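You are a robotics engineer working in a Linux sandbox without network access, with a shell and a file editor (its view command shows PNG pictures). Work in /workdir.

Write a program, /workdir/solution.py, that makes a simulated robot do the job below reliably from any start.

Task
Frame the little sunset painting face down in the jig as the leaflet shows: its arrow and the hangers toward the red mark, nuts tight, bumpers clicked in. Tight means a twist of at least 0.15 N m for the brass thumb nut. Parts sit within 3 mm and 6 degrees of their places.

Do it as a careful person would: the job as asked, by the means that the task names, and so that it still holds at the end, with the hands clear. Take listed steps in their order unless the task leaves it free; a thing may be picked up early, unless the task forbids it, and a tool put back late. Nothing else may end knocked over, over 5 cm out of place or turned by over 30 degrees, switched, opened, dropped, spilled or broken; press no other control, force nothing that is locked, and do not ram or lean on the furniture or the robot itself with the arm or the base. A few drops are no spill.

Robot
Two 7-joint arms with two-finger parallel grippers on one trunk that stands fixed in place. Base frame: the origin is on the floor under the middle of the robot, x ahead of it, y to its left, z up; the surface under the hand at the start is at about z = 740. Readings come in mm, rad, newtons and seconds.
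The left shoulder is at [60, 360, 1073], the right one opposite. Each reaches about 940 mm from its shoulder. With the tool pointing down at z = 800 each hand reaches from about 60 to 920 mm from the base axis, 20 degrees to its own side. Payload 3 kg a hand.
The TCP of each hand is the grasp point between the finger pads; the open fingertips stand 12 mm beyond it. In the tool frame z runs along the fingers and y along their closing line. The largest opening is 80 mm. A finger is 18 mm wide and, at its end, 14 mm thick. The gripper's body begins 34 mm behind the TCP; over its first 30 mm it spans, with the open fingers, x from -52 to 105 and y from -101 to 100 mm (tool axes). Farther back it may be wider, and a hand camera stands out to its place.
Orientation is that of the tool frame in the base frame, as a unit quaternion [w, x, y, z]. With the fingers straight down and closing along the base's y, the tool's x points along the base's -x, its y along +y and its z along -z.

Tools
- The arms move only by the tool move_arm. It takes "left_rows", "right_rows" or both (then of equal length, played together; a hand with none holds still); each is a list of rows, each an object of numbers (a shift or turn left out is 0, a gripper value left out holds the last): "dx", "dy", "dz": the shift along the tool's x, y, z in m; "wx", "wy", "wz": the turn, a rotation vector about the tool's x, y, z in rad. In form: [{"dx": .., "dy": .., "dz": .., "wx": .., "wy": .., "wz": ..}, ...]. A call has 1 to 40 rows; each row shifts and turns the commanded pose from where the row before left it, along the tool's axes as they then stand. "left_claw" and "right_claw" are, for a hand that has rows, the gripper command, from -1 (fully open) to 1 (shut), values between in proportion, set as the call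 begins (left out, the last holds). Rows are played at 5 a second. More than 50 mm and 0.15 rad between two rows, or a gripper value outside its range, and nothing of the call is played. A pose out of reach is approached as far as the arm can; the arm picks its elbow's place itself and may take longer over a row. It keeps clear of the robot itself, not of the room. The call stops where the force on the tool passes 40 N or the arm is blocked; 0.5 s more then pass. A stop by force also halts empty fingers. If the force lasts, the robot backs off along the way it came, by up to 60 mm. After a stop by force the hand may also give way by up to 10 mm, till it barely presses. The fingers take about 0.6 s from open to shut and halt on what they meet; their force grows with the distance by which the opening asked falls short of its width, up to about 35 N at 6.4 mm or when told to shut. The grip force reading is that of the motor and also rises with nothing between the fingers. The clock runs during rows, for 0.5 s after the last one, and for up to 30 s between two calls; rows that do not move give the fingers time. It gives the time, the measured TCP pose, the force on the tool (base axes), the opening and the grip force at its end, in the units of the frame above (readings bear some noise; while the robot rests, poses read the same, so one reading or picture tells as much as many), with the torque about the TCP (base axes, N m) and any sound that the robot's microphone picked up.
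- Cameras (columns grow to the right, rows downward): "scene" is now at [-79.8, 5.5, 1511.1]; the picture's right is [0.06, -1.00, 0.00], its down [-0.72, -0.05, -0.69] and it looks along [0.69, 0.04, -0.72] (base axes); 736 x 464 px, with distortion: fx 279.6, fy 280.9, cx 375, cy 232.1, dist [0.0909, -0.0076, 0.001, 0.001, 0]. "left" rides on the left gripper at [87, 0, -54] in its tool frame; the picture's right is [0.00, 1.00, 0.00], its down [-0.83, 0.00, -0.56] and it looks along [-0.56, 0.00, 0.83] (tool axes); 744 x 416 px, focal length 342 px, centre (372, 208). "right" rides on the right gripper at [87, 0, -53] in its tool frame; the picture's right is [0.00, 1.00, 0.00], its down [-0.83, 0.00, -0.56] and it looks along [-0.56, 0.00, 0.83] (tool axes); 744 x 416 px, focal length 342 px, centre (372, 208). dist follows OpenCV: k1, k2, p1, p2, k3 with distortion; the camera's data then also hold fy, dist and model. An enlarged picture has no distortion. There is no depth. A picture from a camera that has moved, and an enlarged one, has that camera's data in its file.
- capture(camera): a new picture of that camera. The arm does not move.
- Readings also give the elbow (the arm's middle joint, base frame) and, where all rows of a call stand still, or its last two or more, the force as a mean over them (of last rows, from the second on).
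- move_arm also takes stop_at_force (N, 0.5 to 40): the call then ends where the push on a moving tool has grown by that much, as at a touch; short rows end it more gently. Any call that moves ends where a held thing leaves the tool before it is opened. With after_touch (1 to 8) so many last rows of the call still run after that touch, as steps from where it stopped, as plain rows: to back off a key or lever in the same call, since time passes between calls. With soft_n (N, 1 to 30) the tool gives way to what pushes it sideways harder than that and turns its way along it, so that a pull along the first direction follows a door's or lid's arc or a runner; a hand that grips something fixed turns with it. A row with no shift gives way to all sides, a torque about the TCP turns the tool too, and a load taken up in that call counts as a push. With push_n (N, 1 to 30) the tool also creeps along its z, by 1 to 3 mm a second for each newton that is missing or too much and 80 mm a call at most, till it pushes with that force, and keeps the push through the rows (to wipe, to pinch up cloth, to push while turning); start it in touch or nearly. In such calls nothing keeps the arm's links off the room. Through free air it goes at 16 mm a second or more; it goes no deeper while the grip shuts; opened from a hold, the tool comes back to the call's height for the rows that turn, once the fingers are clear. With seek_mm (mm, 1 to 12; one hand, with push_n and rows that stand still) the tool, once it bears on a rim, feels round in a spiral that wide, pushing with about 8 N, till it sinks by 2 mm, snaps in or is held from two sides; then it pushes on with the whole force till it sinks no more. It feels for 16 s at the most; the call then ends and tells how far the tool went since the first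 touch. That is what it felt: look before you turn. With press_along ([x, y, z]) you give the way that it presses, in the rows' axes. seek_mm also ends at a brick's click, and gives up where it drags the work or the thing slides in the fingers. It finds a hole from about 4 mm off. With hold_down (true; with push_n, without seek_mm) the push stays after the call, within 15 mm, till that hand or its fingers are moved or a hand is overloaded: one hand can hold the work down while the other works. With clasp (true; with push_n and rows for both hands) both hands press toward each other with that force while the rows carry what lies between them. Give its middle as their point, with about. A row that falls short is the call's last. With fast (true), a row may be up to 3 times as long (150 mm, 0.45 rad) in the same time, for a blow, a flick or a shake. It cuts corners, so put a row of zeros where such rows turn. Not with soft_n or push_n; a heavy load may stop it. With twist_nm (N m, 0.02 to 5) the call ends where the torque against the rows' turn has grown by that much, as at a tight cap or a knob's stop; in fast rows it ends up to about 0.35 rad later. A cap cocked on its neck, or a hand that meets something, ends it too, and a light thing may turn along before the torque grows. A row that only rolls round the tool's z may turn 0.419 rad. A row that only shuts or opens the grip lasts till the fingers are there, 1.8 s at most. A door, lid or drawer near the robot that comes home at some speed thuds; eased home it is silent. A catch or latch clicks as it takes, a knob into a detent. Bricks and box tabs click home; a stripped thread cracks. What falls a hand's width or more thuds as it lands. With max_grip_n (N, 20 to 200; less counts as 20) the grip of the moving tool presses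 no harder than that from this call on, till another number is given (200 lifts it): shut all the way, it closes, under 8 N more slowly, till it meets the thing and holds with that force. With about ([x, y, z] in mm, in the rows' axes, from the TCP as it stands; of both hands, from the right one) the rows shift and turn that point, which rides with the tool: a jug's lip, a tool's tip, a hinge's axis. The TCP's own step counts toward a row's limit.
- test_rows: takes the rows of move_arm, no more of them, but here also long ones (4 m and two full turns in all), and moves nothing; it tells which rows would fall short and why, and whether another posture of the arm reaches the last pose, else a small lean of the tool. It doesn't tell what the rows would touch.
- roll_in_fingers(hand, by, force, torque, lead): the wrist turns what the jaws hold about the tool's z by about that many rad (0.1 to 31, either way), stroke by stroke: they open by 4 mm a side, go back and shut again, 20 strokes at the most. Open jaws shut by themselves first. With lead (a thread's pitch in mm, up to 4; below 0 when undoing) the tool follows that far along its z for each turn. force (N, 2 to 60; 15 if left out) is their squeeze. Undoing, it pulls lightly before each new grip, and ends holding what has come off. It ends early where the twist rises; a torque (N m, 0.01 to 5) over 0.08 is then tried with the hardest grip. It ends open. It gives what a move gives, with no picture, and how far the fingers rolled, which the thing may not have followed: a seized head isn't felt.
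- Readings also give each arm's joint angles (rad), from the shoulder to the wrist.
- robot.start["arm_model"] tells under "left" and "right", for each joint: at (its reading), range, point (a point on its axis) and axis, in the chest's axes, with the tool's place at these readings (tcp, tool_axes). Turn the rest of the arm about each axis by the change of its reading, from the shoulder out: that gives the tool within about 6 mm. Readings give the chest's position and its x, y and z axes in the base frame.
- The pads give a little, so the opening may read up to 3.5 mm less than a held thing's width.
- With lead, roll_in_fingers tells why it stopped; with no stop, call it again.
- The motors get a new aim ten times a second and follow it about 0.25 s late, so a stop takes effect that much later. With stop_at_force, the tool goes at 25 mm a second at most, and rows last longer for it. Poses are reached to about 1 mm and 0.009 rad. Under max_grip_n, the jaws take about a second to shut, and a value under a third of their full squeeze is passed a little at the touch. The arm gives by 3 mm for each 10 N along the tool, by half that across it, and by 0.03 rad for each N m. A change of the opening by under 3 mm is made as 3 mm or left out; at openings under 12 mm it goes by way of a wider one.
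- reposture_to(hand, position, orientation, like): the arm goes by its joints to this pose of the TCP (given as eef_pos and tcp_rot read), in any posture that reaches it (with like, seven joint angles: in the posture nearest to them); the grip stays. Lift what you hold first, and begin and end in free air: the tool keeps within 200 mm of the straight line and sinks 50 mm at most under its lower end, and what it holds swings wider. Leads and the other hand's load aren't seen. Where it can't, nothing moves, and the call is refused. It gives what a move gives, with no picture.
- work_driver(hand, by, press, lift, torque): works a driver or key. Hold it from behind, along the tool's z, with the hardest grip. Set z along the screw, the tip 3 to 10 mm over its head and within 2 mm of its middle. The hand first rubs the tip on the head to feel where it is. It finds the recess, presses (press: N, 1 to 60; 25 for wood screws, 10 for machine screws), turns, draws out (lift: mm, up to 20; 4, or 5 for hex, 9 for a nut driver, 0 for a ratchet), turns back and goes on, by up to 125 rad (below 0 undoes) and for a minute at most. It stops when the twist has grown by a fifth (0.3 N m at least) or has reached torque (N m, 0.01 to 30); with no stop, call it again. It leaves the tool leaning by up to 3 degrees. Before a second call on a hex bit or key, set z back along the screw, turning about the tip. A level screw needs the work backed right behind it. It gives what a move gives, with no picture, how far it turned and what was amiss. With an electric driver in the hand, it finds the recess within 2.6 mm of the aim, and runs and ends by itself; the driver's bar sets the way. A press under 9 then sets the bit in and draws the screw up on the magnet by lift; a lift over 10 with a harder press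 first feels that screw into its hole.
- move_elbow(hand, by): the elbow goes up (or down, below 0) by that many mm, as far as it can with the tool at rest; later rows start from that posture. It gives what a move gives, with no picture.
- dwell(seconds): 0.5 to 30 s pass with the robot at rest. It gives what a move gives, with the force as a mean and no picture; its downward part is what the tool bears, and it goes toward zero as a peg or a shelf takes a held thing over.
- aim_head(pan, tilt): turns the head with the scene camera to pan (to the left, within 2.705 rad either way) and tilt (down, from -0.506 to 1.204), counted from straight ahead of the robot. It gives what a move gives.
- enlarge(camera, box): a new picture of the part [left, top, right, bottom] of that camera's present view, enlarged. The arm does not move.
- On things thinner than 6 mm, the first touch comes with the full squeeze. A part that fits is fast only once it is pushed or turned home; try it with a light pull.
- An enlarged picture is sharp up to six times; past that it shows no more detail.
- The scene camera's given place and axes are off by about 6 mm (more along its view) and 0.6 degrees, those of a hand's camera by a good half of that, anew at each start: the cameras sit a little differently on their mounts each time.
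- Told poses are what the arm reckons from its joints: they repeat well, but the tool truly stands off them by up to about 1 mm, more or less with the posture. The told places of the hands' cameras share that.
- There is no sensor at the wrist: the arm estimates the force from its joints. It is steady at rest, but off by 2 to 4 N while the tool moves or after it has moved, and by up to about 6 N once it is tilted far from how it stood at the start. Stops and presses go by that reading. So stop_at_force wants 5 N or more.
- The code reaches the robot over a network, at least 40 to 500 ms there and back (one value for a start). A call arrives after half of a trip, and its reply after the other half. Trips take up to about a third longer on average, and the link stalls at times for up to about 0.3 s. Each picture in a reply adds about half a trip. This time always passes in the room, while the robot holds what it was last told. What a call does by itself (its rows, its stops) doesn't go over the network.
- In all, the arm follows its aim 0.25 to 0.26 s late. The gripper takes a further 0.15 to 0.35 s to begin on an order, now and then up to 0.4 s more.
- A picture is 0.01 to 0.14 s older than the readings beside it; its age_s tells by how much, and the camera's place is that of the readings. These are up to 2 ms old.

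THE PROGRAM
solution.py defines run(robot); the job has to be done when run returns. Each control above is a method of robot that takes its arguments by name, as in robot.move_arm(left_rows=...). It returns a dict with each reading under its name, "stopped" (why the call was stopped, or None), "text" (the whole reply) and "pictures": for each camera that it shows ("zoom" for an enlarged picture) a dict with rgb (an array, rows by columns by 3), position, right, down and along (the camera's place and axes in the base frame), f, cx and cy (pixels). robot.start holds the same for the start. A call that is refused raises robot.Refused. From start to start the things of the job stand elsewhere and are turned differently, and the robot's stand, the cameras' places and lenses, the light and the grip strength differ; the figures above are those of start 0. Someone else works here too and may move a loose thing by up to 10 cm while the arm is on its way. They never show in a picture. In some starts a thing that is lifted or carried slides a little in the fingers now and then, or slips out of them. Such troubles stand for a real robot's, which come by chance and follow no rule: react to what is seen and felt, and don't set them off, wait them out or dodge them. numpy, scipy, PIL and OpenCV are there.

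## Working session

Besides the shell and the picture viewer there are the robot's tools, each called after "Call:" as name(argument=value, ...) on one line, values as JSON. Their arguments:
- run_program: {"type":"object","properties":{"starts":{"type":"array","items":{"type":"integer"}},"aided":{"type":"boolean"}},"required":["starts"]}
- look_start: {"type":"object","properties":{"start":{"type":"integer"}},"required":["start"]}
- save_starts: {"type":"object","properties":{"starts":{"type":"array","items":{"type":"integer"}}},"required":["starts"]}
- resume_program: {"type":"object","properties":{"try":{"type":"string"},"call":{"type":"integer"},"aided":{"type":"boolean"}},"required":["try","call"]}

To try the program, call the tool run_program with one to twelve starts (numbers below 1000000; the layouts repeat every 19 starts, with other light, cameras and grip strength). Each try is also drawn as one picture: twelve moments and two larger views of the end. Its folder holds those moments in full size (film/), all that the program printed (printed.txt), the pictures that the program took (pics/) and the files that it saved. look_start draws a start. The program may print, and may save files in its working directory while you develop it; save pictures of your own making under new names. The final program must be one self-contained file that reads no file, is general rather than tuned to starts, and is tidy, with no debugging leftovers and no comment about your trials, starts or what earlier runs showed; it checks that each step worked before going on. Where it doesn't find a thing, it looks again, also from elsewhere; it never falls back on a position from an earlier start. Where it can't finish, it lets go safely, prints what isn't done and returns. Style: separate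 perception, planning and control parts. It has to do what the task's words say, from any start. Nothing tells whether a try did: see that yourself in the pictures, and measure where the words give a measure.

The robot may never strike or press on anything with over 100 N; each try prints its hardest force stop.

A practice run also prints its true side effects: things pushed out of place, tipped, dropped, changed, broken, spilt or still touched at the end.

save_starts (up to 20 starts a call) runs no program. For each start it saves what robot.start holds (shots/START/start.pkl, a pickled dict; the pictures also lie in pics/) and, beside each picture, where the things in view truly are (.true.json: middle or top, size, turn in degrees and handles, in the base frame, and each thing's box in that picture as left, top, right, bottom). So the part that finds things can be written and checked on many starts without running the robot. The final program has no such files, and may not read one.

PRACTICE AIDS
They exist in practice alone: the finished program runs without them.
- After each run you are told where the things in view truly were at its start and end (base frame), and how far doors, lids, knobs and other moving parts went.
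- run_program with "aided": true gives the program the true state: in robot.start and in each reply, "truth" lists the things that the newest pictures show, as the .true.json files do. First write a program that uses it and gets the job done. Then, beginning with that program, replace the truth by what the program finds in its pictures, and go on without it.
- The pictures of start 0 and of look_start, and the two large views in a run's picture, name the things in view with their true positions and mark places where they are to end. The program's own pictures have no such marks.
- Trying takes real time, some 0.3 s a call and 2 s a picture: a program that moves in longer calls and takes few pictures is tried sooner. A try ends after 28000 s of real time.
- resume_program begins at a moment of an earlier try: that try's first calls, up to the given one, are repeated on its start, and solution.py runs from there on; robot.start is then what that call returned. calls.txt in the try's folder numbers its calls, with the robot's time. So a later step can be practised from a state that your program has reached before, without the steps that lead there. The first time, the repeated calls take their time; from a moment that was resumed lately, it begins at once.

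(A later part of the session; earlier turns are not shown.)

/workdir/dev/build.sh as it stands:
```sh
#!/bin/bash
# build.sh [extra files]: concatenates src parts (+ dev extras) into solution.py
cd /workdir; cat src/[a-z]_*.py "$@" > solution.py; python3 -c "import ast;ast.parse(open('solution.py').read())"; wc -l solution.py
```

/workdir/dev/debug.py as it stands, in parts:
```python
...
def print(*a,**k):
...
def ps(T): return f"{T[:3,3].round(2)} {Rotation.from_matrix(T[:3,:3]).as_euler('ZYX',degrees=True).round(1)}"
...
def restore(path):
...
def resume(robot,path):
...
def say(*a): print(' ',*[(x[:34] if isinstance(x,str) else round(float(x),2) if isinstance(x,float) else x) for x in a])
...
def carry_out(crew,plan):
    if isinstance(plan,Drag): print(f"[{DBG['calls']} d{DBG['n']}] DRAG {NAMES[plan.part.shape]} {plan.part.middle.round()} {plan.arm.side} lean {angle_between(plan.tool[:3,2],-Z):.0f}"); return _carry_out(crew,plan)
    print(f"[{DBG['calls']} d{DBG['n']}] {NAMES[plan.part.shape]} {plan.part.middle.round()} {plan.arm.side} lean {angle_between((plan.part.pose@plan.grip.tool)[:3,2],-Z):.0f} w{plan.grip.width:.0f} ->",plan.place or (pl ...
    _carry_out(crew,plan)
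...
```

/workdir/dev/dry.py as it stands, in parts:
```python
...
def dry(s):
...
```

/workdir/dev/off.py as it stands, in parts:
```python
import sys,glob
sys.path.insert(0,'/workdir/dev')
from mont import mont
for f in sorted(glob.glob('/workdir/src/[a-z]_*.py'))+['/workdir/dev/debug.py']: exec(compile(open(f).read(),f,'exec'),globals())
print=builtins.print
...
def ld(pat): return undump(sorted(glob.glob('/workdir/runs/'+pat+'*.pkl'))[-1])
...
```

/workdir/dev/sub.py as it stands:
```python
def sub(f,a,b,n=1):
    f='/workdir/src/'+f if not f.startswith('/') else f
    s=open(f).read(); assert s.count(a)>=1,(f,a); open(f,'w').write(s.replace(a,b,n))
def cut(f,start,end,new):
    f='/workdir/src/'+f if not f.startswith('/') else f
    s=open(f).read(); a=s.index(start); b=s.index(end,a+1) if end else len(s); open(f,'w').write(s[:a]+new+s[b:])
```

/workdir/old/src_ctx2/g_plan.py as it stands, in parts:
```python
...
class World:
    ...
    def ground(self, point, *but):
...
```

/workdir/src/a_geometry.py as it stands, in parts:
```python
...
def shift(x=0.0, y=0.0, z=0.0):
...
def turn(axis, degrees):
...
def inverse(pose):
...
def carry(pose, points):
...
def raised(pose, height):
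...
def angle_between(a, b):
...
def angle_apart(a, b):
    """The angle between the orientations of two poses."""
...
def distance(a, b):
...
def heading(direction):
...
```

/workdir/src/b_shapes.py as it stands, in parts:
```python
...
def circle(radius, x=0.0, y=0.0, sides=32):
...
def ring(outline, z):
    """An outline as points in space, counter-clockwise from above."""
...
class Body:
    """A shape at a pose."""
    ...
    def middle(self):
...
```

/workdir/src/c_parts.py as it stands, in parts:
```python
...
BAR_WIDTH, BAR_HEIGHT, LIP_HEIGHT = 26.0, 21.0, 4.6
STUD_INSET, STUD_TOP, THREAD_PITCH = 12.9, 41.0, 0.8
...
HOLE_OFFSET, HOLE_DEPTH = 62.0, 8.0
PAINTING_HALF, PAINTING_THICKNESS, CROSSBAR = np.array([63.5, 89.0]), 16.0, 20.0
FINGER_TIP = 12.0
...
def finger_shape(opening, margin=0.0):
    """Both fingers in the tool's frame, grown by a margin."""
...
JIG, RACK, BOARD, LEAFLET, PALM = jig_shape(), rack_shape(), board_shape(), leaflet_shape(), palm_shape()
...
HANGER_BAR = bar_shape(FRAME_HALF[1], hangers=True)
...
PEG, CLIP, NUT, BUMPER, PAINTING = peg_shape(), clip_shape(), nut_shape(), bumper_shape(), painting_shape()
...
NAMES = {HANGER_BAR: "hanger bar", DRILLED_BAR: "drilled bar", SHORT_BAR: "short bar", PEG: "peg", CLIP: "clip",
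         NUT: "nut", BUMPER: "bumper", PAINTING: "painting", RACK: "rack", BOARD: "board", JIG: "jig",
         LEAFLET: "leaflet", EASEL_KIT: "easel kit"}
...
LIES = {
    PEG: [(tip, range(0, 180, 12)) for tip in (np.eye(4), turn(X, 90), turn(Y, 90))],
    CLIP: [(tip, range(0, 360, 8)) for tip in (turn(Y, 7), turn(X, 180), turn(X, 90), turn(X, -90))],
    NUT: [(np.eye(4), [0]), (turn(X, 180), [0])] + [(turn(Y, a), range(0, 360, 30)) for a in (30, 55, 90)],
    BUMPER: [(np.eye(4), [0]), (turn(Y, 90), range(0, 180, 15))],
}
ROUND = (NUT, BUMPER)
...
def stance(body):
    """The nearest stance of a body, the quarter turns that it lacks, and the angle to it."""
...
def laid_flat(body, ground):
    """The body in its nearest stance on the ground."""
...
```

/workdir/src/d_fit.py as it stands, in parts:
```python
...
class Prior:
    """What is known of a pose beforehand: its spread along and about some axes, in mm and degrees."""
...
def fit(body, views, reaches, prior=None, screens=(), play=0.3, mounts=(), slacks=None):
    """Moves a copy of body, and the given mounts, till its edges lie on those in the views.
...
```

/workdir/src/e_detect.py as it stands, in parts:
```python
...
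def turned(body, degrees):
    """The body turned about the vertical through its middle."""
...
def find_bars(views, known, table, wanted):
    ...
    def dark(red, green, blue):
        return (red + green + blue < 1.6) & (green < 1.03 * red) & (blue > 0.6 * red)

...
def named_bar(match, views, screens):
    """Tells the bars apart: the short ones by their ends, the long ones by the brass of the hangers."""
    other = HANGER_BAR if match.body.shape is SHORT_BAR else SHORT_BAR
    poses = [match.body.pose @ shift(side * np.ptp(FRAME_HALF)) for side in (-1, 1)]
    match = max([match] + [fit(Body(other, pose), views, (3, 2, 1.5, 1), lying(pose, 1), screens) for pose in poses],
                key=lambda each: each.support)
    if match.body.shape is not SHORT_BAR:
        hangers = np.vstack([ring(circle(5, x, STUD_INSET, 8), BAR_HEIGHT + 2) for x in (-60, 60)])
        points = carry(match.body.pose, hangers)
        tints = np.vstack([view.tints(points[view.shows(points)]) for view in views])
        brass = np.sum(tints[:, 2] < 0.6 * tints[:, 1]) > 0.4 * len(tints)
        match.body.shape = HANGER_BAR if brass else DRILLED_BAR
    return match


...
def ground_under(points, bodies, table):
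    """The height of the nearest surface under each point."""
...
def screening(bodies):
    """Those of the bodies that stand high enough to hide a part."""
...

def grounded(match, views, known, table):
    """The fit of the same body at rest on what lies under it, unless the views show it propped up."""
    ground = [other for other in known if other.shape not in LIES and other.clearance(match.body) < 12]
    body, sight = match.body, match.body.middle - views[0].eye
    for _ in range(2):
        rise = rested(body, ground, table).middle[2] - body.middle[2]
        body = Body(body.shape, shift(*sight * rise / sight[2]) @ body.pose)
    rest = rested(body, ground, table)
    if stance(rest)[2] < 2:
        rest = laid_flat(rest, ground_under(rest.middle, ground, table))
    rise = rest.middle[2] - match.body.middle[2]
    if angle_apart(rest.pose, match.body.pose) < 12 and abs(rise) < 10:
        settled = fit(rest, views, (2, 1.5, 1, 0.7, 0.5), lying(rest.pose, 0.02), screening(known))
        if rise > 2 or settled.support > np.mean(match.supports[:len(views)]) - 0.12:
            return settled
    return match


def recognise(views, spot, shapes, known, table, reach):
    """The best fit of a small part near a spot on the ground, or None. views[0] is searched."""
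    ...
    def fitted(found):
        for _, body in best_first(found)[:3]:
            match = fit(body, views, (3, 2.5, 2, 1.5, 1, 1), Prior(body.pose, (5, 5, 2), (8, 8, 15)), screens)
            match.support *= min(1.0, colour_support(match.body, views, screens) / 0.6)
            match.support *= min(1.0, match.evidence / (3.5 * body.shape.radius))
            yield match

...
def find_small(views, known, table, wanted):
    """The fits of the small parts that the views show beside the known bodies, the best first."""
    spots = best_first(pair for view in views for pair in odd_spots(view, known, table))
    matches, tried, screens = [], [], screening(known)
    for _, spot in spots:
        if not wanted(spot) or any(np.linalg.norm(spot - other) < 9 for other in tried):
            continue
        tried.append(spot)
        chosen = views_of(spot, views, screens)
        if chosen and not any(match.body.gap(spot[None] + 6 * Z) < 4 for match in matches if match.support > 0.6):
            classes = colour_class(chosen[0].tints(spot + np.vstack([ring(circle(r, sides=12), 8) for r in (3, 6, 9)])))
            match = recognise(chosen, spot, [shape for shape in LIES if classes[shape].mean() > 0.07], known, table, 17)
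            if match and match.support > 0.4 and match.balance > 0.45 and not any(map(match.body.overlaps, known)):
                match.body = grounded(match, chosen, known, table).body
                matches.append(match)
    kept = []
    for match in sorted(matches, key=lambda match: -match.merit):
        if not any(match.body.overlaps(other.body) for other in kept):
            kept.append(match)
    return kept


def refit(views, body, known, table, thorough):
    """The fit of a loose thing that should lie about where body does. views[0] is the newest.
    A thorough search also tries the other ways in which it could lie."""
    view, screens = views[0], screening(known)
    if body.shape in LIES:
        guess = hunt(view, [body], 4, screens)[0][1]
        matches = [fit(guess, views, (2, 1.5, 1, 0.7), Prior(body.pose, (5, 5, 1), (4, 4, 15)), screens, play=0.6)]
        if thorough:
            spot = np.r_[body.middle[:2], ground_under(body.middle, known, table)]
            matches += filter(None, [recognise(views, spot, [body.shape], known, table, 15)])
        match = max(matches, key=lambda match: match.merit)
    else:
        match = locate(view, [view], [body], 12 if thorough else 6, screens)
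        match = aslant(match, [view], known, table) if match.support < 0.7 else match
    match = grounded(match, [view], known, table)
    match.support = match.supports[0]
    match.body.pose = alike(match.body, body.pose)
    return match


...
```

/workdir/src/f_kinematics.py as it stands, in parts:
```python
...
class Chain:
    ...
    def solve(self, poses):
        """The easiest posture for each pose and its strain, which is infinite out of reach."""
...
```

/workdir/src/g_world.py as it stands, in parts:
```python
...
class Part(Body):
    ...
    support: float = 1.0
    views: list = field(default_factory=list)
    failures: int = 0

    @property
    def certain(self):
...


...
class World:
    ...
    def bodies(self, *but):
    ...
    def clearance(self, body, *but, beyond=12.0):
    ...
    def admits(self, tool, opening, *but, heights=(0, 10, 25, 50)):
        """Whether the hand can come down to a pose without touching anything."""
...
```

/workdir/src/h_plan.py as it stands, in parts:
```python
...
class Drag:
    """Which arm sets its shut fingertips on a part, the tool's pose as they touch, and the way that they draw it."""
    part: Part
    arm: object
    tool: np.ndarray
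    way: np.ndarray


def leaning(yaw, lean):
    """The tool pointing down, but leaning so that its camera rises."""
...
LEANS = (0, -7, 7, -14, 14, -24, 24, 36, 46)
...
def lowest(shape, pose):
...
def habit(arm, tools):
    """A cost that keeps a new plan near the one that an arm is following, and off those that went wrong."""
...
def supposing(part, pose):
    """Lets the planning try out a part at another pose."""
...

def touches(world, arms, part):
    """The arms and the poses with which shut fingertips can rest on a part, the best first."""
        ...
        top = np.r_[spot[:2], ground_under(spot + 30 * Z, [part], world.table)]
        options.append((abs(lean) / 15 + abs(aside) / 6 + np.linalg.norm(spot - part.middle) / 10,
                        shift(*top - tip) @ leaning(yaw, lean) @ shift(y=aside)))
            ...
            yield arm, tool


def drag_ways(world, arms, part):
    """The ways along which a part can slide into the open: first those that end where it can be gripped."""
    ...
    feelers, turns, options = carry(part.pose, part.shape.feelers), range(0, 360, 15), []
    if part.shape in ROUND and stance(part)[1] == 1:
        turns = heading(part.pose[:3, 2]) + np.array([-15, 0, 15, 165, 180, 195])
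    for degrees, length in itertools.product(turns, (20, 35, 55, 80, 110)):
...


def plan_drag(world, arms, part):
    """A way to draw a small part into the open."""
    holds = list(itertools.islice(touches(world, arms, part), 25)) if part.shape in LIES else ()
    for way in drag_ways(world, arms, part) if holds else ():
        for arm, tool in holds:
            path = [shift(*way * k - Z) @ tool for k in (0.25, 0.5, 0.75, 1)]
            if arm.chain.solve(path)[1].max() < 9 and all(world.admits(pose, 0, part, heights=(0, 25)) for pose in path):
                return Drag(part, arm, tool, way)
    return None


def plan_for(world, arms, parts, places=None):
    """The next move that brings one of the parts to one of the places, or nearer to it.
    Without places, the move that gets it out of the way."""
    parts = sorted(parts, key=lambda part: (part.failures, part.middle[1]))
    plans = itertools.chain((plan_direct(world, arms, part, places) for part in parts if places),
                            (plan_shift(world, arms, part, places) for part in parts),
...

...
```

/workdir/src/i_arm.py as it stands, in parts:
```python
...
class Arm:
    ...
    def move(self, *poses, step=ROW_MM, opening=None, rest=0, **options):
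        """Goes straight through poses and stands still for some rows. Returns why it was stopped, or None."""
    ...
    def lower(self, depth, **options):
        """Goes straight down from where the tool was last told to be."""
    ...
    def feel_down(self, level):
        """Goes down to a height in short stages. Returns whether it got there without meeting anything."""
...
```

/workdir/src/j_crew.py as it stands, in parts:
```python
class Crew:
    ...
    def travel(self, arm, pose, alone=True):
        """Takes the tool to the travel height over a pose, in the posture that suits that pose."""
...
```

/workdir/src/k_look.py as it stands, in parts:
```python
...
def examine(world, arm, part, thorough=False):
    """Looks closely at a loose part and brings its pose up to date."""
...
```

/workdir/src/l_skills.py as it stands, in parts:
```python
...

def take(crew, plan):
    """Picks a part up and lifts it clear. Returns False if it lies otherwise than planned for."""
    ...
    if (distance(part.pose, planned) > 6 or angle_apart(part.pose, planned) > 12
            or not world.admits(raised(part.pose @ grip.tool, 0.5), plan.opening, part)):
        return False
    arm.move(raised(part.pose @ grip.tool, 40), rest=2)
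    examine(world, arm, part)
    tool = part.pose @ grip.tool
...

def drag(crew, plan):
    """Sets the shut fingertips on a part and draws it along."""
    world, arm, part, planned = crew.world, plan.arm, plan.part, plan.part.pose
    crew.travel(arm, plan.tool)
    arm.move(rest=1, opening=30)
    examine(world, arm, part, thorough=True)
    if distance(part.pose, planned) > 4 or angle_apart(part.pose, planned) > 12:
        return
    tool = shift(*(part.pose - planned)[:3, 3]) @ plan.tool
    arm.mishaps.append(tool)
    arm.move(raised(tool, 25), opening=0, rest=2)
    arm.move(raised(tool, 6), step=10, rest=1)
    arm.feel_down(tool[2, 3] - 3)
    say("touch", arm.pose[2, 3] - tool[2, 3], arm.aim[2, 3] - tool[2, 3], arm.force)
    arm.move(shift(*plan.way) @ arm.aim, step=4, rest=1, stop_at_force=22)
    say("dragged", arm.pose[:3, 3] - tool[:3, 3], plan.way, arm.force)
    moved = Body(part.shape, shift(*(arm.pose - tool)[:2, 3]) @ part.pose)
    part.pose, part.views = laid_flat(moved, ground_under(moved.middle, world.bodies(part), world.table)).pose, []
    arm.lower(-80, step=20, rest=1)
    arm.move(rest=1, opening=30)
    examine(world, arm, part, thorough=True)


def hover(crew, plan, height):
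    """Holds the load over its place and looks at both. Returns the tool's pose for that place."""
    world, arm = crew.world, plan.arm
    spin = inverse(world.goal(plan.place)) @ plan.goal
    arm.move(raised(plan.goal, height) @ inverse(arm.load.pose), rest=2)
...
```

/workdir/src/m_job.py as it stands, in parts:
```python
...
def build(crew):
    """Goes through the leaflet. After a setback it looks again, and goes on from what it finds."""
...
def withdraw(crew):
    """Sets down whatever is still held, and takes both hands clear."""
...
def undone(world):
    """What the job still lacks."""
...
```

```bash
cd /workdir && cat > /tmp/e.py <<'E'
import sys; sys.path.insert(0,'/workdir/dev')
from sub import *
sub('e_detect.py','''def grounded(match, views, known, table):''','''def unsunk(match, views, known, table):
    """The given fit or, if that has sunk into the ground, the best one on the ground."""
    body, sight = match.body, match.body.middle - views[0].eye
    foot = body.corners[body.corners[:, 2].argmin()]
    probes = np.array([(x, y, max(z, table) + 3) for x, y, z in (foot, body.middle)])
    depth = ground_under(probes, [other for other in known if other.shape not in LIES], table).min() - foot[2]
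    if depth < 2.5:
        return match
    pose = shift(*sight * depth / sight[2]) @ body.pose
    return fit(Body(body.shape, pose), views, (2, 1.5, 1, 0.7), Prior(pose, (5, 5, 0.05), (1, 1, 15)), screening(known))


def grounded(match, views, known, table):''')
sub('e_detect.py','''        if rise > 2 or settled.support >''','''        if settled.support >''')
sub('e_detect.py','''(8, 8, 15)), screens)
''','''(8, 8, 15)), screens)
            match = unsunk(match, views, known, table)
''')
sub('e_detect.py','''        matches = [fit(guess, views, (2, 1.5, 1, 0.7), Prior(body.pose, (5, 5, 1), (4, 4, 15)), screens, play=0.6)]
        if thorough:
            spot = np.r_[body.middle[:2], ground_under(body.middle, known, table)]
            matches += filter(None, [recognise(views, spot, [body.shape], known, table, 15)])
        match = max(matches, key=lambda match: match.merit)
''','''        match = fit(guess, views, (2, 1.5, 1, 0.7), Prior(body.pose, (5, 5, 1), (4, 4, 15)), screens, play=0.6)
        match = unsunk(match, views, known, table)
        spot = np.r_[body.middle[:2], ground_under(body.middle, known, table)]
        other = thorough and recognise(views, spot, [body.shape], known, table, 15)
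        if other and other.merit > match.merit * (1.1 if match.support < 0.55 else 1.6):
            match = other
''')
sub('e_detect.py','''    matches, tried, screens = [], [], screening(known)
''','''    matches, tried, screens = [], [], screening(known)
    rings = [centre for body in known if body.shape is HANGER_BAR for centre in carry(body.pose, HANGERS)]
''')
sub('e_detect.py','''            if match and match.support > 0.4 and match.balance > 0.45 and not any(map(match.body.overlaps, known)):
''','''            if (match and match.support > 0.4 and match.balance > 0.45 and not any(map(match.body.overlaps, known))
                    and all(np.linalg.norm(match.body.middle - centre) > 11 for centre in rings)):
''')
sub('e_detect.py','''        hangers = np.vstack([ring(circle(5, x, STUD_INSET, 8), BAR_HEIGHT + 2) for x in (-60, 60)])
        points = carry(match.body.pose, hangers)
''','''        points = carry(match.body.pose, np.vstack([ring(circle(5, x, y, 8), z) for x, y, z in HANGERS]))
''')
sub('c_parts.py','''PAINTING_HALF, PAINTING''','''HANGERS = [(x, STUD_INSET, BAR_HEIGHT + 2) for x in (-60.0, 60.0)]
PAINTING_HALF, PAINTING''')
sub('e_detect.py','red + green + blue < 1.6','red + green + blue < 1.5')

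# pinch-drag
sub('h_plan.py','''    """Which arm sets its shut fingertips on a part, the tool's pose as they touch, and the way that they draw it."""
    part: Part
    arm: object
    tool: np.ndarray
    way: np.ndarray
''','''    """Which arm draws a part along the ground, from which pose of the tool, and which way. With no opening
    the shut fingertips rest on the part. Otherwise they come down beside it, and pinch it as it lies."""
    part: Part
    arm: object
    tool: np.ndarray
    opening: float
    way: np.ndarray
''')
cut('h_plan.py','def touches(','def drag_ways','''def tips_at(point, attitude):
    """The tool's pose with the lowest edges of the fingertips at a point."""
    corners = carry(attitude, finger_shape(0).corners)
    return shift(*point - corners[corners[:, 2] < corners[:, 2].min() + 0.01].mean(0)) @ attitude


def touches(world, arms, part):
    """The arms, poses and openings with which the fingertips can rest on a part or straddle it, the best first."""
    options = []
    spots = [part.middle] + [carry(part.pose, (x, 0, 2.85)) for x in (-8, 16) if part.shape is CLIP]
    for yaw, lean, aside, spot in itertools.product(range(0, 360, 30), LEANS, (0, -9, 9), spots):
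        top = np.r_[spot[:2], ground_under(spot + 30 * Z, [part], world.table)]
        options.append(((lean / 18) ** 2 + abs(aside) / 6 + np.linalg.norm(spot - part.middle) / 10,
                        tips_at(top, leaning(yaw, lean)) @ shift(y=aside), 0))
    for yaw, lean in itertools.product(range(0, 360, 10), LEANS):
        tool = tips_at(np.r_[part.middle[:2], lowest(part.shape, part.pose) + 1.8], leaning(yaw, lean))
        width = 2 * np.abs(carry(inverse(tool), part.corners)[:, 1]).max()
        options.append((1 + abs(lean) / 40 + width / 25, tool, width + 10))
    tools = [tool for _, tool, _ in options]
    rated = [(cost + strain, arm, tool, opening) for arm in arms
             for (cost, tool, opening), strain in zip(options, arm.chain.solve(tools)[1] + habit(arm, tools)) if strain < 9]
    for _, arm, tool, opening in sorted(rated, key=lambda option: option[0]):
        if Body(finger_shape(round(opening)), tool).clearance(part) > -2 and world.admits(raised(tool, -1), opening, part):
            yield arm, tool, opening


''')
sub('h_plan.py','''        for arm, tool in holds:
            path = [shift(*way * k - Z) @ tool for k in (0.25, 0.5, 0.75, 1)]
            if arm.chain.solve(path)[1].max() < 9 and all(world.admits(pose, 0, part, heights=(0, 25)) for pose in path):
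                return Drag(part, arm, tool, way)
''','''        for arm, tool, opening in holds:
            path = [shift(*way * k - Z) @ tool for k in (0.25, 0.5, 0.75, 1)]
            if (arm.chain.solve(path)[1].max() < 9
                    and all(world.admits(pose, opening, part, heights=(0, 25)) for pose in path)):
                return Drag(part, arm, tool, opening, way)
''')
cut('l_skills.py','def drag(','def hover','''def drag(crew, plan):
    """Draws a part along the ground, under the shut fingertips or between them."""
    world, arm, part, planned = crew.world, plan.arm, plan.part, plan.part.pose
    crew.travel(arm, plan.tool)
    arm.move(rest=1, opening=max(30, plan.opening))
    examine(world, arm, part, thorough=True)
    if distance(part.pose, planned) > 4 or angle_apart(part.pose, planned) > 12:
        return changed_plan(plan, plan.tool)
    tool = shift(*(part.pose - planned)[:3, 3]) @ plan.tool
    arm.mishaps.append(tool)
    arm.move(raised(tool, 25), opening=plan.opening, rest=2)
    arm.move(raised(tool, 6), step=10, rest=1, stop_at_force=12)
    arm.feel_down(tool[2, 3] - (0 if plan.opening else 3))
    if plan.opening:
        arm.move(rest=1, opening=0)
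    say("touch", arm.pose[2, 3] - tool[2, 3], arm.aim[2, 3] - tool[2, 3], arm.force, arm.opening)
    arm.move(shift(*plan.way + 1.5 * Z * bool(plan.opening)) @ arm.aim, step=4, rest=1, stop_at_force=22)
    say("dragged", arm.pose[:3, 3] - tool[:3, 3], plan.way, arm.force)
    arm.move(rest=1, opening=plan.opening)
    moved = Body(part.shape, shift(*(arm.pose - tool)[:2, 3]) @ part.pose)
    part.pose, part.views = laid_flat(moved, ground_under(moved.middle, world.bodies(part), world.table)).pose, []
    arm.lower(-80, step=20, rest=1)
    arm.move(rest=1, opening=max(30, plan.opening))
    examine(world, arm, part, thorough=True)


''')
sub('l_skills.py','''def take(crew, plan):''','''def changed_plan(plan, tool):
    """Takes note that a closer look has upset a plan. If that keeps happening, other poses are to be preferred."""
    plan.part.doubts += 1
    if plan.part.doubts > 2:
        plan.arm.mishaps.append(tool)


def take(crew, plan):''')
sub('l_skills.py','''plan.opening, part)):
        return False
''','''plan.opening, part)):
        changed_plan(plan, planned @ grip.tool)
        return False
''')
sub('g_world.py','''    failures: int = 0
''','''    failures: int = 0
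    doubts: int = 0
''')
sub('/workdir/dev/debug.py','''{angle_between(plan.tool[:3,2],-Z):.0f}"); return''','''{angle_between(plan.tool[:3,2],-Z):.0f} o{plan.opening:.0f}"); return''')
E
python3 /tmp/e.py; cat > /tmp/t1.py <<'E'
exec(open('/workdir/dev/off.py').read())
import time
crew=restore('/workdir/runs/039_start47/ck_nuts.pkl'); w=crew.world
p=[p for p in w.loose if p.shape is BUMPER and p.middle[0]>900][0]
for rot in (0,20,45,80,120):
    with supposing(p,turned(p,rot).pose):
        t=time.time(); pl=plan_for(w,crew.arms,[p],[('bumper',1)])
        print(rot,type(pl).__name__,pl.arm.side,getattr(pl,'opening'),getattr(pl,'way',None),ps(pl.tool) if isinstance(pl,Drag) else pl.grip.width,round(time.time()-t,1))
known=w.bodies()
v5,(b5,)=ld('039_start47/d205')
for n in (201,202,203,204,205,206,207,208,209,227,228):
    v,(b,)=ld(f'039_start47/d{n}')
    m=refit([v],b5,known,w.table,True); m2=refit([v],b,known,w.table,True)
    print(n,m.body.middle.round(1),round(m.support,2),round(angle_between(m.body.pose[:3,2],b5.pose[:3,2])),'|',m2.body.middle.round(1),round(m2.support,2),round(angle_between(m2.body.pose[:3,2],b5.pose[:3,2])))
for n in (174,182,187,197):
    v,(b,)=ld(f'039_start47/d{n}')
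    f=Body(NUT,laid_flat(Body(NUT,b.pose@shift(z=11)@turn(X,180)),lowest(NUT,b.pose)).pose)
    m=refit([v],f,known,w.table,True); print(n,stance(b)[1:],stance(m.body)[1:],m.support)
E
python3 /tmp/t1.py
```

```text
0 Drag right 0 [-45.4   31.05   0.  ] [ 914.45 -165.4   767.66] [ -0. -36. 180.] 4.1
20 Drag right 0 [-53.28  13.65   0.  ] [ 914.45 -156.4   767.66] [ -0. -36. 180.] 1.3
45 Plan right 26.07996207269401 None 14.079962072694011 1.5
80 Drag right 0 [-19.26  -5.39   0.  ] [ 914.45 -147.4   767.66] [ -0. -36. 180.] 3.5
120 Plan right 29 None 17 1.5
201 [581.5 -83.4 759.8] 0.81 0 | [581.6 -83.4 759.8] 0.81 0
202 [581.  -84.6 759.8] 0.65 4 | [578.8 -86.  759.8] 0.62 179
203 [580.  -83.6 759.8] 0.9 0 | [580.  -83.6 759.8] 0.9 0
204 [580.9 -84.6 759.8] 0.65 4 | [578.7 -85.9 759.8] 0.63 180
205 [580.  -83.6 759.8] 0.91 0 | [580.  -83.6 759.8] 0.91 0
206 [578.9 -86.  759.8] 0.64 180 | [578.9 -86.  759.8] 0.64 180
207 [580.9 -84.2 759.8] 0.73 1 | [581.7 -84.7 759.8] 0.55 3
208 [580.  -83.5 759.8] 0.9 0 | [580.  -83.5 759.8] 0.91 0
209 [578.9 -86.  759.8] 0.61 179 | [579.  -86.  759.8] 0.62 179
227 [581.2 -84.5 759.8] 0.75 1 | [581.3 -84.5 759.8] 0.76 0
228 [581.3 -84.6 759.8] 0.75 0 | [581.3 -84.6 759.8] 0.75 0
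174 (2, 0.0032377900807897477) (0, 0.0024290047797068297) 0.7338745582933918
182 (2, 0.003215748724417591) (0, 0.0026805559866579344) 0.7468667379728418
187 (2, 0.0032270075633469074) (2, 0.003305164881026034) 0.7829222362477241
197 (2, 0.003354854846794984) (2, 0.0033814766671598495) 0.8281832179782324
```

```bash
cd /workdir && cat > /tmp/e.py <<'E'
import sys; sys.path.insert(0,'/workdir/dev')
from sub import *
sub('e_detect.py','''        if other and other.merit > match.merit * (1.1 if match.support < 0.55 else 1.6):
''','''        on_edge = body.shape is NUT and stance(body)[1] == 1 and match.support > 0.5  # its two sides look much alike
        if other and other.merit > match.merit * (2 if on_edge else 1):
''')
E
python3 /tmp/e.py; cat > /tmp/t2.py <<'E'
exec(open('/workdir/dev/off.py').read())
crew=restore('/workdir/runs/039_start47/ck_nuts.pkl'); w=crew.world
p=[p for p in w.loose if p.shape is BUMPER and p.middle[0]>900][0]
ch=crew.right.chain
for lean in (36,41,46,50,54):
    T=[tips_at(np.r_[p.middle[:2],lowest(p.shape,p.pose)+1.8],leaning(y,lean)) for y in range(150,240,10)]
    j,s=ch.solve(T); print(lean,s.round(1),j[:,3].round(2),[int(w.admits(raised(t,-1),30,p)) for t in T], round(Body(PALM,T[0]).corners[:,2].min()-w.table,1))
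print(heading(leaning(190,46)[:3,2]),heading(leaning(10,46)[:3,2]))
for lean in (36,41,46,50,54):
    T=[tips_at(np.r_[p.middle[:2],lowest(p.shape,p.pose)+1.8],leaning(y,lean)) for y in range(-30,60,10)]
    j,s=ch.solve(T); print(lean,s.round(1),j[:,3].round(2),[int(w.admits(raised(t,-1),30,p)) for t in T], round(Body(PALM,T[0]).corners[:,2].min()-w.table,1))
for a,t,o in itertools.islice(touches(w,crew.arms,p),8): print(a.side,ps(t),o)
E
python3 /tmp/t2.py
```

```text
36 [inf inf inf 4.5 3.8 4.5 inf inf inf] [0.61 0.61 0.61 0.65 0.69 0.68 0.62 0.61 0.61] [0, 0, 0, 0, 0, 0, 0, 0, 0] 19.5
41 [inf inf 4.1 3.1 2.8 3.5 inf inf inf] [0.61 0.61 0.69 0.77 0.79 0.78 0.75 0.63 0.61] [0, 0, 0, 0, 0, 0, 0, 0, 0] 13.2
46 [inf 5.4 3.5 2.9 2.6 3.2 inf inf inf] [0.61 0.62 0.77 0.82 0.83 0.82 0.8  0.7  0.61] [0, 0, 0, 0, 0, 0, 0, 0, 0] 6.8
50 [inf 6.  4.1 3.6 3.4 4.2 inf 6.5 inf] [0.61 0.61 0.75 0.78 0.78 0.77 0.76 0.7  0.67] [0, 0, 0, 0, 0, 0, 0, 0, 0] 1.8
54 [inf 5.5 4.4 4.1 4.  4.8 6.5 5.2 inf] [0.61 0.67 0.78 0.79 0.76 0.75 0.74 0.71 0.81] [0, 0, 0, 0, 0, 0, 0, 0, 0] -3.1
10.000000000000007 -170.0
36 [inf inf inf inf inf inf inf inf inf] [0.61 0.61 0.61 0.61 0.61 0.61 0.61 0.61 0.61] [0, 0, 0, 0, 0, 0, 0, 0, 0] 19.5
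41 [inf inf inf inf inf inf inf inf inf] [0.61 0.61 0.61 0.61 0.61 0.61 0.61 0.61 0.61] [0, 0, 0, 0, 0, 0, 0, 0, 0] 13.2
46 [inf inf inf inf inf inf inf inf inf] [0.61 0.61 0.61 0.61 0.61 0.61 0.61 0.61 0.61] [0, 0, 0, 0, 0, 0, 0, 0, 0] 6.8
50 [inf inf inf inf inf inf inf inf inf] [0.61 0.61 0.61 0.61 0.61 0.61 0.61 0.61 0.61] [0, 0, 0, 0, 0, 0, 0, 0, 0] 1.8
54 [inf inf inf inf inf inf inf inf inf] [0.61 0.61 0.61 0.61 0.61 0.61 0.61 0.61 0.61] [0, 0, 0, 0, 0, 0, 0, 0, 0] -3.1
right [ 914.45 -156.4   767.66] [ -0. -36. 180.] 0
right [ 914.45 -165.4   767.66] [ -0. -36. 180.] 0
right [ 914.45 -147.4   767.66] [ -0. -36. 180.] 0
right [ 912.25 -147.4   767.  ] [ -0. -46. 180.] 0
right [ 910.31 -149.95  767.66] [ 30. -36. 180.] 0
```

```bash
cd /workdir && cat > /tmp/e.py <<'E'
import sys; sys.path.insert(0,'/workdir/dev')
from sub import *
sub('h_plan.py','''    for yaw, lean in itertools.product(range(0, 360, 10), LEANS):
        tool = tips_at(np.r_[part.middle[:2], lowest(part.shape, part.pose) + 1.8], leaning(yaw, lean))
''','''    foot = np.r_[part.middle[:2], ground_under(part.middle, world.bodies(part), world.table)]
    for yaw, lean in itertools.product(range(0, 360, 10), LEANS):
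        tool = tips_at(foot + 1.8 * Z, leaning(yaw, lean))
''')
E
python3 /tmp/e.py; python3 /tmp/t1.py
cat > dev/x14.py <<'E'
def run(robot):
    crew=resume(robot,'039_start47/ck_nuts.pkl')
    try: build(crew)
    except (Stuck,Setback) as e: print('Stopped',e)
    withdraw(crew); print('END',undone(crew.world))
E
dev/build.sh dev/debug.py dev/x14.py
```

```text
0 Drag right 0 [-45.4   31.05   0.  ] [ 914.45 -165.4   767.66] [ -0. -36. 180.] 4.7
20 Drag right 0 [-53.28  13.65   0.  ] [ 914.45 -156.4   767.66] [ -0. -36. 180.] 1.5
45 Plan right 26.07996207269401 None 14.079962072694011 1.8
80 Drag right 0 [-19.26  -5.39   0.  ] [ 914.45 -147.4   767.66] [ -0. -36. 180.] 4.0
120 Plan right 29 None 17 1.6
201 [581.5 -83.4 759.8] 0.81 0 | [581.6 -83.4 759.8] 0.81 0
202 [581.  -84.6 759.8] 0.65 4 | [578.8 -86.  759.8] 0.62 179
203 [580.  -83.6 759.8] 0.9 0 | [580.  -83.6 759.8] 0.9 0
204 [580.9 -84.6 759.8] 0.65 4 | [578.7 -85.9 759.8] 0.63 180
205 [580.  -83.6 759.8] 0.91 0 | [580.  -83.6 759.8] 0.91 0
206 [581.1 -84.7 759.8] 0.63 4 | [578.9 -86.  759.8] 0.64 180
207 [580.9 -84.2 759.8] 0.73 1 | [579.8 -85.  759.8] 0.49 180
208 [580.  -83.5 759.8] 0.9 0 | [580.  -83.5 759.8] 0.91 0
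209 [578.9 -86.  759.8] 0.61 179 | [579.  -86.  759.8] 0.62 179
227 [581.2 -84.5 759.8] 0.75 1 | [581.3 -84.5 759.8] 0.76 0
228 [581.3 -84.6 759.8] 0.75 0 | [581.3 -84.6 759.8] 0.75 0
174 (2, 0.0032377900807897477) (2, 0.0032910324051195015) 0.7876263394027118
182 (2, 0.003215748724417591) (2, 0.003279947674314443) 0.7836612304814319
187 (2, 0.0032270075633469074) (2, 0.003305164881026034) 0.7829222362477241
197 (2, 0.003354854846794984) (2, 0.0033814766671598495) 0.8281832179782324
2994 solution.py
```

```bash
cd /workdir && cat > /tmp/t2.py <<'E'
exec(open('/workdir/dev/off.py').read())
crew=restore('/workdir/runs/039_start47/ck_nuts.pkl'); w=crew.world
p=[p for p in w.loose if p.shape is BUMPER and p.middle[0]>900][0]
for a,t,o in itertools.islice(touches(w,crew.arms,p),12): print(a.side,ps(t),o)
t=tips_at(np.r_[p.middle[:2],w.table+1.8],leaning(190,46))
for h in (-1,9,24,49):
    for sh in (finger_shape(30),PALM):
        b=Body(sh,raised(t,h)); print(h,round(b.corners[:,2].min()-w.table,1),[(NAMES[o.shape],round(b.clearance(o,12),1)) for o in w.bodies(p) if b.clearance(o,12)<12])
E
python3 /tmp/t2.py
```

```text
right [ 912.33 -155.55  754.87] [-10. -46. 180.] 30.38768973880571
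right [ 914.49 -156.87  755.53] [ 10. -36. 180.] 30.779328054990515
right [ 914.45 -156.4   755.53] [ -0. -36. 180.] 30.75529999925692
right [ 914.45 -156.4   767.66] [ -0. -36. 180.] 0
right [ 914.61 -157.32  755.53] [ 20. -36. 180.] 30.171986742620447
right [ 914.45 -165.4   767.66] [ -0. -36. 180.] 0
right [ 914.45 -147.4   767.66] [ -0. -36. 180.] 0
right [ 912.25 -147.4   767.  ] [ -0. -46. 180.] 0
right [ 910.31 -149.95  767.66] [ 30. -36. 180.] 0
-1 0.8 []
-1 6.2 [('rack', np.float64(-4.9))]
9 10.8 []
9 16.2 [('rack', np.float64(2.3))]
24 25.8 []
24 31.2 [('rack', np.float64(11.2))]
49 50.8 []
49 56.2 []
```

```bash
cd /workdir && cat > /tmp/e.py <<'E'
import sys; sys.path.insert(0,'/workdir/dev')
from sub import *
sub('h_plan.py','''itertools.product(range(0, 360, 30), LEANS, (0, -9, 9), spots):''','''itertools.product(range(0, 360, 30), (0, -7, 7, -14, 14, -24, 24), (0, -9, 9), spots):''')
sub('h_plan.py','''((lean / 18) ** 2 + abs(aside)''','''(abs(lean) / 15 + abs(aside)''')
E
python3 /tmp/e.py; cat > /tmp/t2.py <<'E'
exec(open('/workdir/dev/off.py').read())
import time
crew=restore('/workdir/runs/039_start47/ck_nuts.pkl'); w=crew.world
p=[p for p in w.loose if p.shape is BUMPER and p.middle[0]>900][0]
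for rot in (0,10,20,30,60,80,100,140,160):
    with supposing(p,turned(p,rot).pose):
        t=time.time()
        try: pl=plan_for(w,crew.arms,[p],[('bumper',1)])
        except Setback as e: print(rot,e); continue
        print(rot,type(pl).__name__,pl.arm.side,getattr(pl,'opening'),getattr(pl,'way',None),ps(pl.tool) if isinstance(pl,Drag) else pl.grip.width,round(time.time()-t,1))
E
python3 /tmp/t2.py; cat dev/dry.py
```

```text
0 Drag right 30.75529999925692 [-28.89  19.76   0.  ] [ 914.45 -156.4   755.53] [ -0. -36. 180.] 4.6
10 Drag right 30.387689738805705 [-31.88  14.44   0.  ] [ 914.45 -156.4   755.53] [ -0. -36. 180.] 4.5
20 Drag right 29.60622260076542 [-33.91   8.68   0.  ] [ 914.45 -156.4   755.53] [ -0. -36. 180.] 2.2
30 Plan right 26.07996207269401 None 14.079962072694011 1.5
60 Plan right 26.07996207269401 None 14.079962072694011 1.5
80 neither hand gets at the bumper
100 neither hand gets at the bumper
140 Drag right 28.780098927484914 [ -4.96 -19.37   0.  ] [ 914.49 -156.87  755.53] [ 10. -36. 180.] 2.0
160 Drag right 27.498740890668387 [-20.39  28.45   0.  ] [ 914.61 -157.32  755.53] [ 20. -36. 180.] 1.9
exec(open('/workdir/dev/off.py').read())
def dry(s):
    crew=restore(f'/workdir/dev/stock/{s}.pkl'); w=crew.world; log=[]; t0=time.time()
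    for a in crew.arms: a.mishaps=[]
    for sh in LIES:
        for p in sorted([p for p in w.loose if p.shape is sh and p.certain],key=lambda p:-p.support)[KIT[sh]:]: p.support=0.5
    for p in w.loose:
        if p.shape in LIES and p.certain and p.views: p.pose=grounded(Match(p,p.support,1,1,np.array([p.support]),None),p.views,w.bodies(p),w.table).body.pose
    w.span_table()
    def co(crew,plan):
        p=plan.part
        if isinstance(plan,Drag):
            log.append(f"<DRAG {NAMES[p.shape]} {plan.way[:2].round()} {plan.arm.side[0]} lean{angle_between(plan.tool[:3,2],-Z):.0f}>"); b=Body(p.shape,shift(*plan.way)@p.pose); p.pose=laid_flat(b,ground_under(b.middle,w.bodies(p),w.table)).pose; return
        if plan.place: w.loose.remove(p); w.built[plan.place]=Body(p.shape,plan.goal); w.fast.add(plan.place); log.append(NAMES[p.shape][0]+plan.arm.side[0])
        else:
            b=Body(p.shape,plan.goal); log.append(f"<{NAMES[p.shape]}{stance(p)[1]}.{stance(p)[2]:.0f}{plan.arm.side[0]}>"); p.pose=laid_flat(b,ground_under(b.middle,w.bodies(p),w.table)).pose
        if plan.place and p.shape in PROUD:
            b=w.built[plan.place]; plan_upright(w,crew.arms,b.middle+(b.shape.high[2]+FINGER_TIP)*Z if p.shape is not NUT else b.pose[:3,3]+15.5*Z,33 if p.shape is NUT else 0,b)
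    def fp(crew,painting):
        hook=plan_hook(w,crew.arms,painting)
        if hook is None: raise Setback('no hook')
        if hook[2]: return co(crew,plan_for(w,crew.arms,hook[2]))
        w.loose.remove(painting); w.built['painting',0]=Body(PAINTING,w.goal(('painting',0))); log.append(f'PAINT{hook[0].side[0]}{hook[1]}')
    globals().update(carry_out=co,frame_painting=fp,search=lambda *a:False); DBG['sb']=0
    try:
        for _ in range(60):
            if not advance(crew): break
        else: log.append('LOOP')
    except (Setback,Stuck) as e: log.append(f'FAIL {e} {getattr(e,"point",None)}')
    print(s,f"{time.time()-t0:.0f}s",' '.join(log),flush=True)
for s in map(int,sys.argv[1:]): dry(s)
```

```bash
cd /workdir && cat > /tmp/e.py <<'E'
import sys; sys.path.insert(0,'/workdir/dev')
from sub import *
sub('h_plan.py','def drag_ways(world, arms, part):','def drag_ways(world, arms, part, pinched):')
sub('h_plan.py','''    if part.shape in ROUND and stance(part)[1] == 1:
        turns =''','''    if part.shape in ROUND and stance(part)[1] == 1 and not pinched:
        turns =''')
cut('h_plan.py','def plan_drag(','def plan_for(','''def plan_drag(world, arms, part):
    """A way to draw a small part into the open."""
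    holds = collections.defaultdict(list)
    for arm, tool, opening in itertools.islice(touches(world, arms, part), 30) if part.shape in LIES else ():
        holds[opening > 0].append((arm, tool, opening))
    for pinched in holds:
        for way in drag_ways(world, arms, part, pinched):
            for arm, tool, opening in holds[pinched]:
                path = [shift(*way * k - Z) @ tool for k in (0.25, 0.5, 0.75, 1)]
                if (all(world.admits(pose, opening, part, heights=(0, 25)) for pose in path)
                        and arm.chain.solve(path)[1].max() < 9):
                    return Drag(part, arm, tool, opening, way)
    return None


''')
sub('/workdir/dev/dry.py','frame_painting=fp','lift_painting=fp')
sub('/workdir/dev/dry.py','''-Z):.0f}>"); b=''','''-Z):.0f} o{plan.opening:.0f}>"); b=''')
E
python3 /tmp/e.py; python3 /tmp/t2.py; dev/build.sh dev/debug.py dev/x14.py; (python3 dev/dry.py 1 5 8 0 > /tmp/dry1.txt 2>&1 &) ; python3 dev/dry.py 9 13 14 16; sleep 5; cat /tmp/dry1.txt
```

```text
0 Drag right 30.75529999925692 [-33.81   9.06   0.  ] [ 914.45 -156.4   755.53] [ -0. -36. 180.] 4.3
10 Drag right 30.387689738805705 [-33.81   9.06   0.  ] [ 914.45 -156.4   755.53] [ -0. -36. 180.] 4.1
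20 Drag right 29.60622260076542 [-33.81   9.06   0.  ] [ 914.45 -156.4   755.53] [ -0. -36. 180.] 4.1
30 Plan right 26.07996207269401 None 14.079962072694011 1.4
60 Plan right 26.07996207269401 None 14.079962072694011 1.5
80 Drag right 29.693662479274053 [-33.81   9.06   0.  ] [ 914.45 -156.4   755.53] [ -0. -36. 180.] 4.1
100 Drag right 30.734592264227615 [-33.81   9.06   0.  ] [ 914.45 -156.4   755.53] [ -0. -36. 180.] 3.7
140 Drag right 27.498740890668273 [-33.81   9.06   0.  ] [ 914.45 -156.4   755.53] [ -0. -36. 180.] 3.7
160 Drag right 30.171986742620504 [-33.81   9.06   0.  ] [ 914.45 -156.4   755.53] [ -0. -36. 180.] 3.8
2997 solution.py
9 18s <clip0.0l> hl dl sl sl pr pr pl <peg0.0r> pl PAINTr0 cl cl <clip0.0l> cl <clip0.0l> cl nl nl nr nl <bumper1.0l> <bumper1.0l> bl <DRAG bumper [-34.   9.] r lean36 o31> <DRAG bumper [-29.  20.] r lean24 o0> <bumper1.0r> <bumper1.0r> br
13 11s <clip0.0l> <clip0.0l> hl dl sl sl pr pl pl <DRAG peg [ 30. -18.] r lean0 o0> pr PAINTr-15 cr cl cl cl nr nr nl <nut1.37r> nl <bumper1.1r> <bumper1.0r> br <bumper1.0r> bl
14 18s <clip0.0l> hl dl sl sl pr pr pr <DRAG peg [  -0. -110.] r lean14 o0> <peg0.0r> pl PAINTr0 cr cr cr cl nr nl <nut0.27r> nr <nut0.0l> nl <bumper1.2l> br <DRAG bumper [16. 78.] r lean0 o0> <bumper1.0r> <bumper1.0r> br
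16 14s hl dl sl sl pl pl <peg1.0r> pr pl PAINTr0 cr cl <clip1.0r> cl <DRAG clip [ 30. -18.] r lean0 o0> <clip1.0r> <clip1.0r> cr nl nl nr <nut1.34r> nr <bumper1.0r> br <bumper1.0r> bl
1 13s <clip0.0r> <clip0.0r> hl dl sl sl pr pr pl pl PAINTr0 cr cr cl <DRAG clip [ 14. -14.] r lean0 o0> <clip2.0r> <clip2.0l> <clip1.0l> cr nr nr nl nl <bumper1.0r> br <bumper1.0r> bl
5 9s <clip0.0r> <DRAG clip [-25.  25.] r lean0 o0> <clip0.0r> hl dl sl sl pr pr pl pl PAINTr0 cr cr cr cl nr nr nl nl <bumper1.0r> br <bumper1.0l> br
8 8s hl dl sl sl pr pl pl <peg0.37r> pl PAINTr-15 cr cl cr cl nr nr nl nl <bumper1.0l> br <DRAG bumper [ 13. -16.] r lean0 o0> <bumper1.0r> br
0 7s hl dl sl sl pr pl pl pl PAINTr0 cl cr cl cl nr nl nl nl <bumper1.0r> <bumper1.0r> bl <bumper1.0l> bl
```

Call:
resume_program(try="039_start47", call=1198)

```text
start 47: the program ran to its end; ended at 2407 s after 132 calls; force stops 0; side effects: none; picture: runs/041_start47/film.png
truly, at the start (base frame, mm): hanger frame bar middle [751.0, 472.0, 760.0], turned 0.0 degrees; drilled frame bar middle [731.0, 349.0, 760.0], turned 5.0 degrees; short frame bar middle [696.0, 415.0, 760.0], turned -4.0 degrees; short frame bar middle [699.0, 631.0, 760.0], turned -16.0 degrees; yellow bow-tie peg middle [622.0, -262.0, 754.0], turned 44.0 degrees; white canvas clip middle [703.0, 249.0, 755.0], turned 122.0 degrees; yellow bow-tie peg middle [583.0, -314.0, 746.0], turned -106.0 degrees; white canvas clip middle [834.0, 219.0, 743.0], turned 13.0 degrees; yellow bow-tie peg middle [498.0, -227.0, 746.0], turned 42.0 degrees; white canvas clip middle [868.0, 146.0, 743.0], turned 175.0 degrees; yellow bow-tie peg middle [545.0, -329.0, 746.0], turned 99.0 degrees; white canvas clip middle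 [695.0, -20.0, 743.0], turned 9.0 degrees; little sunset painting middle [770.0, -147.0, 780.0], turned -88.0 degrees; brass thumb nut middle [558.0, -75.0, 753.0], turned -63.0 degrees; brass thumb nut middle [516.0, 179.0, 745.0], turned 102.0 degrees; brass thumb nut middle [750.0, -52.0, 745.0], turned 136.0 degrees
truly, at the end (base frame, mm): hanger frame bar middle [750.0, 154.0, 772.0], turned 90.0 degrees; drilled frame bar middle [601.0, 156.0, 772.0], turned -90.0 degrees; short frame bar middle [675.0, 255.0, 772.0], turned 180.0 degrees; short frame bar middle [675.0, 55.0, 772.0], turned 0.0 degrees; white canvas clip middle [676.0, 57.0, 773.0], turned 0.0 degrees; yellow bow-tie peg middle [750.0, 54.0, 766.0], turned -135.0 degrees; white canvas clip middle [603.0, 155.0, 773.0], turned -90.0 degrees; yellow bow-tie peg middle [601.0, 256.0, 766.0], turned 45.0 degrees; white canvas clip middle [676.0, 254.0, 773.0], turned -180.0 degrees; white canvas clip middle [748.0, 154.0, 773.0], turned 91.0 degrees; little sunset painting middle [675.0, 155.0, 765.0], turned 90.0 degrees; brass thumb nut middle [598.0, 156.0, 784.0], turned -85.0 degrees; brass thumb nut middle [753.0, 154.0, 784.0], turned -147.0 degrees; brass thumb nut middle [675.0, 52.0, 784.0], turned -162.0 degrees; brass thumb nut middle [675.0, 258.0, 784.0], turned -152.0 degrees; cork bumper middle [598.0, 218.0, 775.0], turned 174.0 degrees
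Setback: the bumper is not where it was.
END []
```

```bash
cd /workdir && cut -c1-130 runs/041_start47/log.txt | tail -42; cat survey.txt | sed -n '/== start 9/,/== start 10/p' | head -5
```

```text
  d248_load_bumper s=0.87 [-0.1 -0.5  0.5 -0.   0.1 -0. ]
  d249_examine_bumper s=0.78 [-0.6 -1.5  0.   0.   0.   0. ]
[1233 d249] bumper [ 582. -223.  757.] right lean 0 w14 -> ('bumper', 0)
  d250_examine_bumper s=0.82 [-0.   0.3  0.  -0.  -0.   0. ]
  d251_examine_bumper s=0.82 [-0.1 -0.8 -0.   0.   0.   0. ]
  closed 12.9 14 [ 0.35 -0.    0.03]
  d252_load_bumper s=0.85 [ 0.   0.3 -0.   0.  -0.  -0. ]
  d253_load_bumper s=0.87 [ 0.1 -0.  -0.   0.   0.   0. ]
  d254_sighted_drilled_bar s=0.85 [-2.4 -0.  -0.  -0.   0.   0.1]
  enter True [ 0.13 -0.54 -0.01] 4.83 0.2
HEARD[1257] snap
  press 14 10.2 788.32 snap
  d255_sighted_drilled_bar s=0.83 [ 0.3  0.  -0.  -0.   0.   0.2]
  d256_seated_bumper s=0.87 [ 0.  -0.3  1.4  0.9  0.1  0. ]
  seated 1.37
[1261 d256] DRAG bumper [ 917. -156.  748.] right lean 36 o31
  d257_examine_bumper s=0.91 [-0.1 -0.5  0.3  0.3 -2.4  0. ]
  touch 0.6 -1.81 [-0.8  1.8  6.4] 18.9
  dragged [-33.42   8.36   0.7 ] [-33.81   9.06   0.  ] [ 2.8 -0.8  3.1]
  d258_examine_bumper s=0.91 [-0.1  0.9 -0.4 -0.3 -0.   0. ]
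[1279 d258] DRAG bumper [ 883. -148.  748.] right lean 24 o0
  d259_examine_bumper s=0.91 [ 0.  -0.3 -0.1 -0.  -0.  -0. ]
  touch 1.69 -1.5 [-0.6  0.1  4.8] 0.0
  dragged [-28.45  20.14   0.29] [-28.96  19.65   0.  ] [2.  0.3 2.1]
  d260_examine_bumper s=0.06 [-0.  -0.2 -3.8 -5.1 -0.4 -0. ]
[1293 d260] ! [ 855. -127.  748.]
Setback: the bumper is not where it was.
[1302 d262] bumper [ 875. -136.  749.] right lean 24 w14 -> ('bumper', 1)
  d263_examine_bumper s=0.74 [-0.2 -0.1  0.   0.  -0.  -0. ]
  d264_examine_bumper s=0.81 [-0.4  0.3  0.   0.  -0.  -0. ]
  closed 12.6 14 [-0.6   0.   -0.13]
  d265_load_bumper s=0.69 [ 0.3 -0.1  0.1 -0.  -0.   0. ]
  d266_load_bumper s=0.82 [-0. -0. -0.  0. -0.  0.]
  d267_sighted_drilled_bar s=0.92 [-0.7 -0.3  0.  -0.   0.   0.2]
  enter True [-0.05 -0.21 -0.1 ] 4.39 -0.1
  press 14 13.5 790.23
HEARD[1324] snap
  press 21 21.7 788.23 snap
  d268_sighted_drilled_bar s=0.95 [-0.3  0.1 -0.   0.   0.   0.1]
  d269_seated_bumper s=0.75 [ 0.1 -0.1  1.7 -0.3  0.   0. ]
  seated 1.7
END []
== start 9 [495.8, 239.9, 1060.0] [587.1, -308.2, 1080.3] [0.2, -0.1, 1073.0] [0.147, 0.813] [1.0, -0.0002, 0.0]
    brass thumb nut [516.0, 179.0, 745.0] [22.0, 22.0, 11.0] 102.0 0 [740.0, 751.0] 
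    brass thumb nut [558.0, -75.0, 753.0] [22.0, 22.0, 11.0] -63.0 0 [748.0, 759.0] 
    brass thumb nut [750.0, -52.0, 745.0] [22.0, 22.0, 11.0] 136.0 0 [740.0, 751.0] 
    drilled frame bar [731.0, 349.0, 760.0] [231.0, 32.0, 41.0] 5.0 0 [740.0, 781.0] 
```

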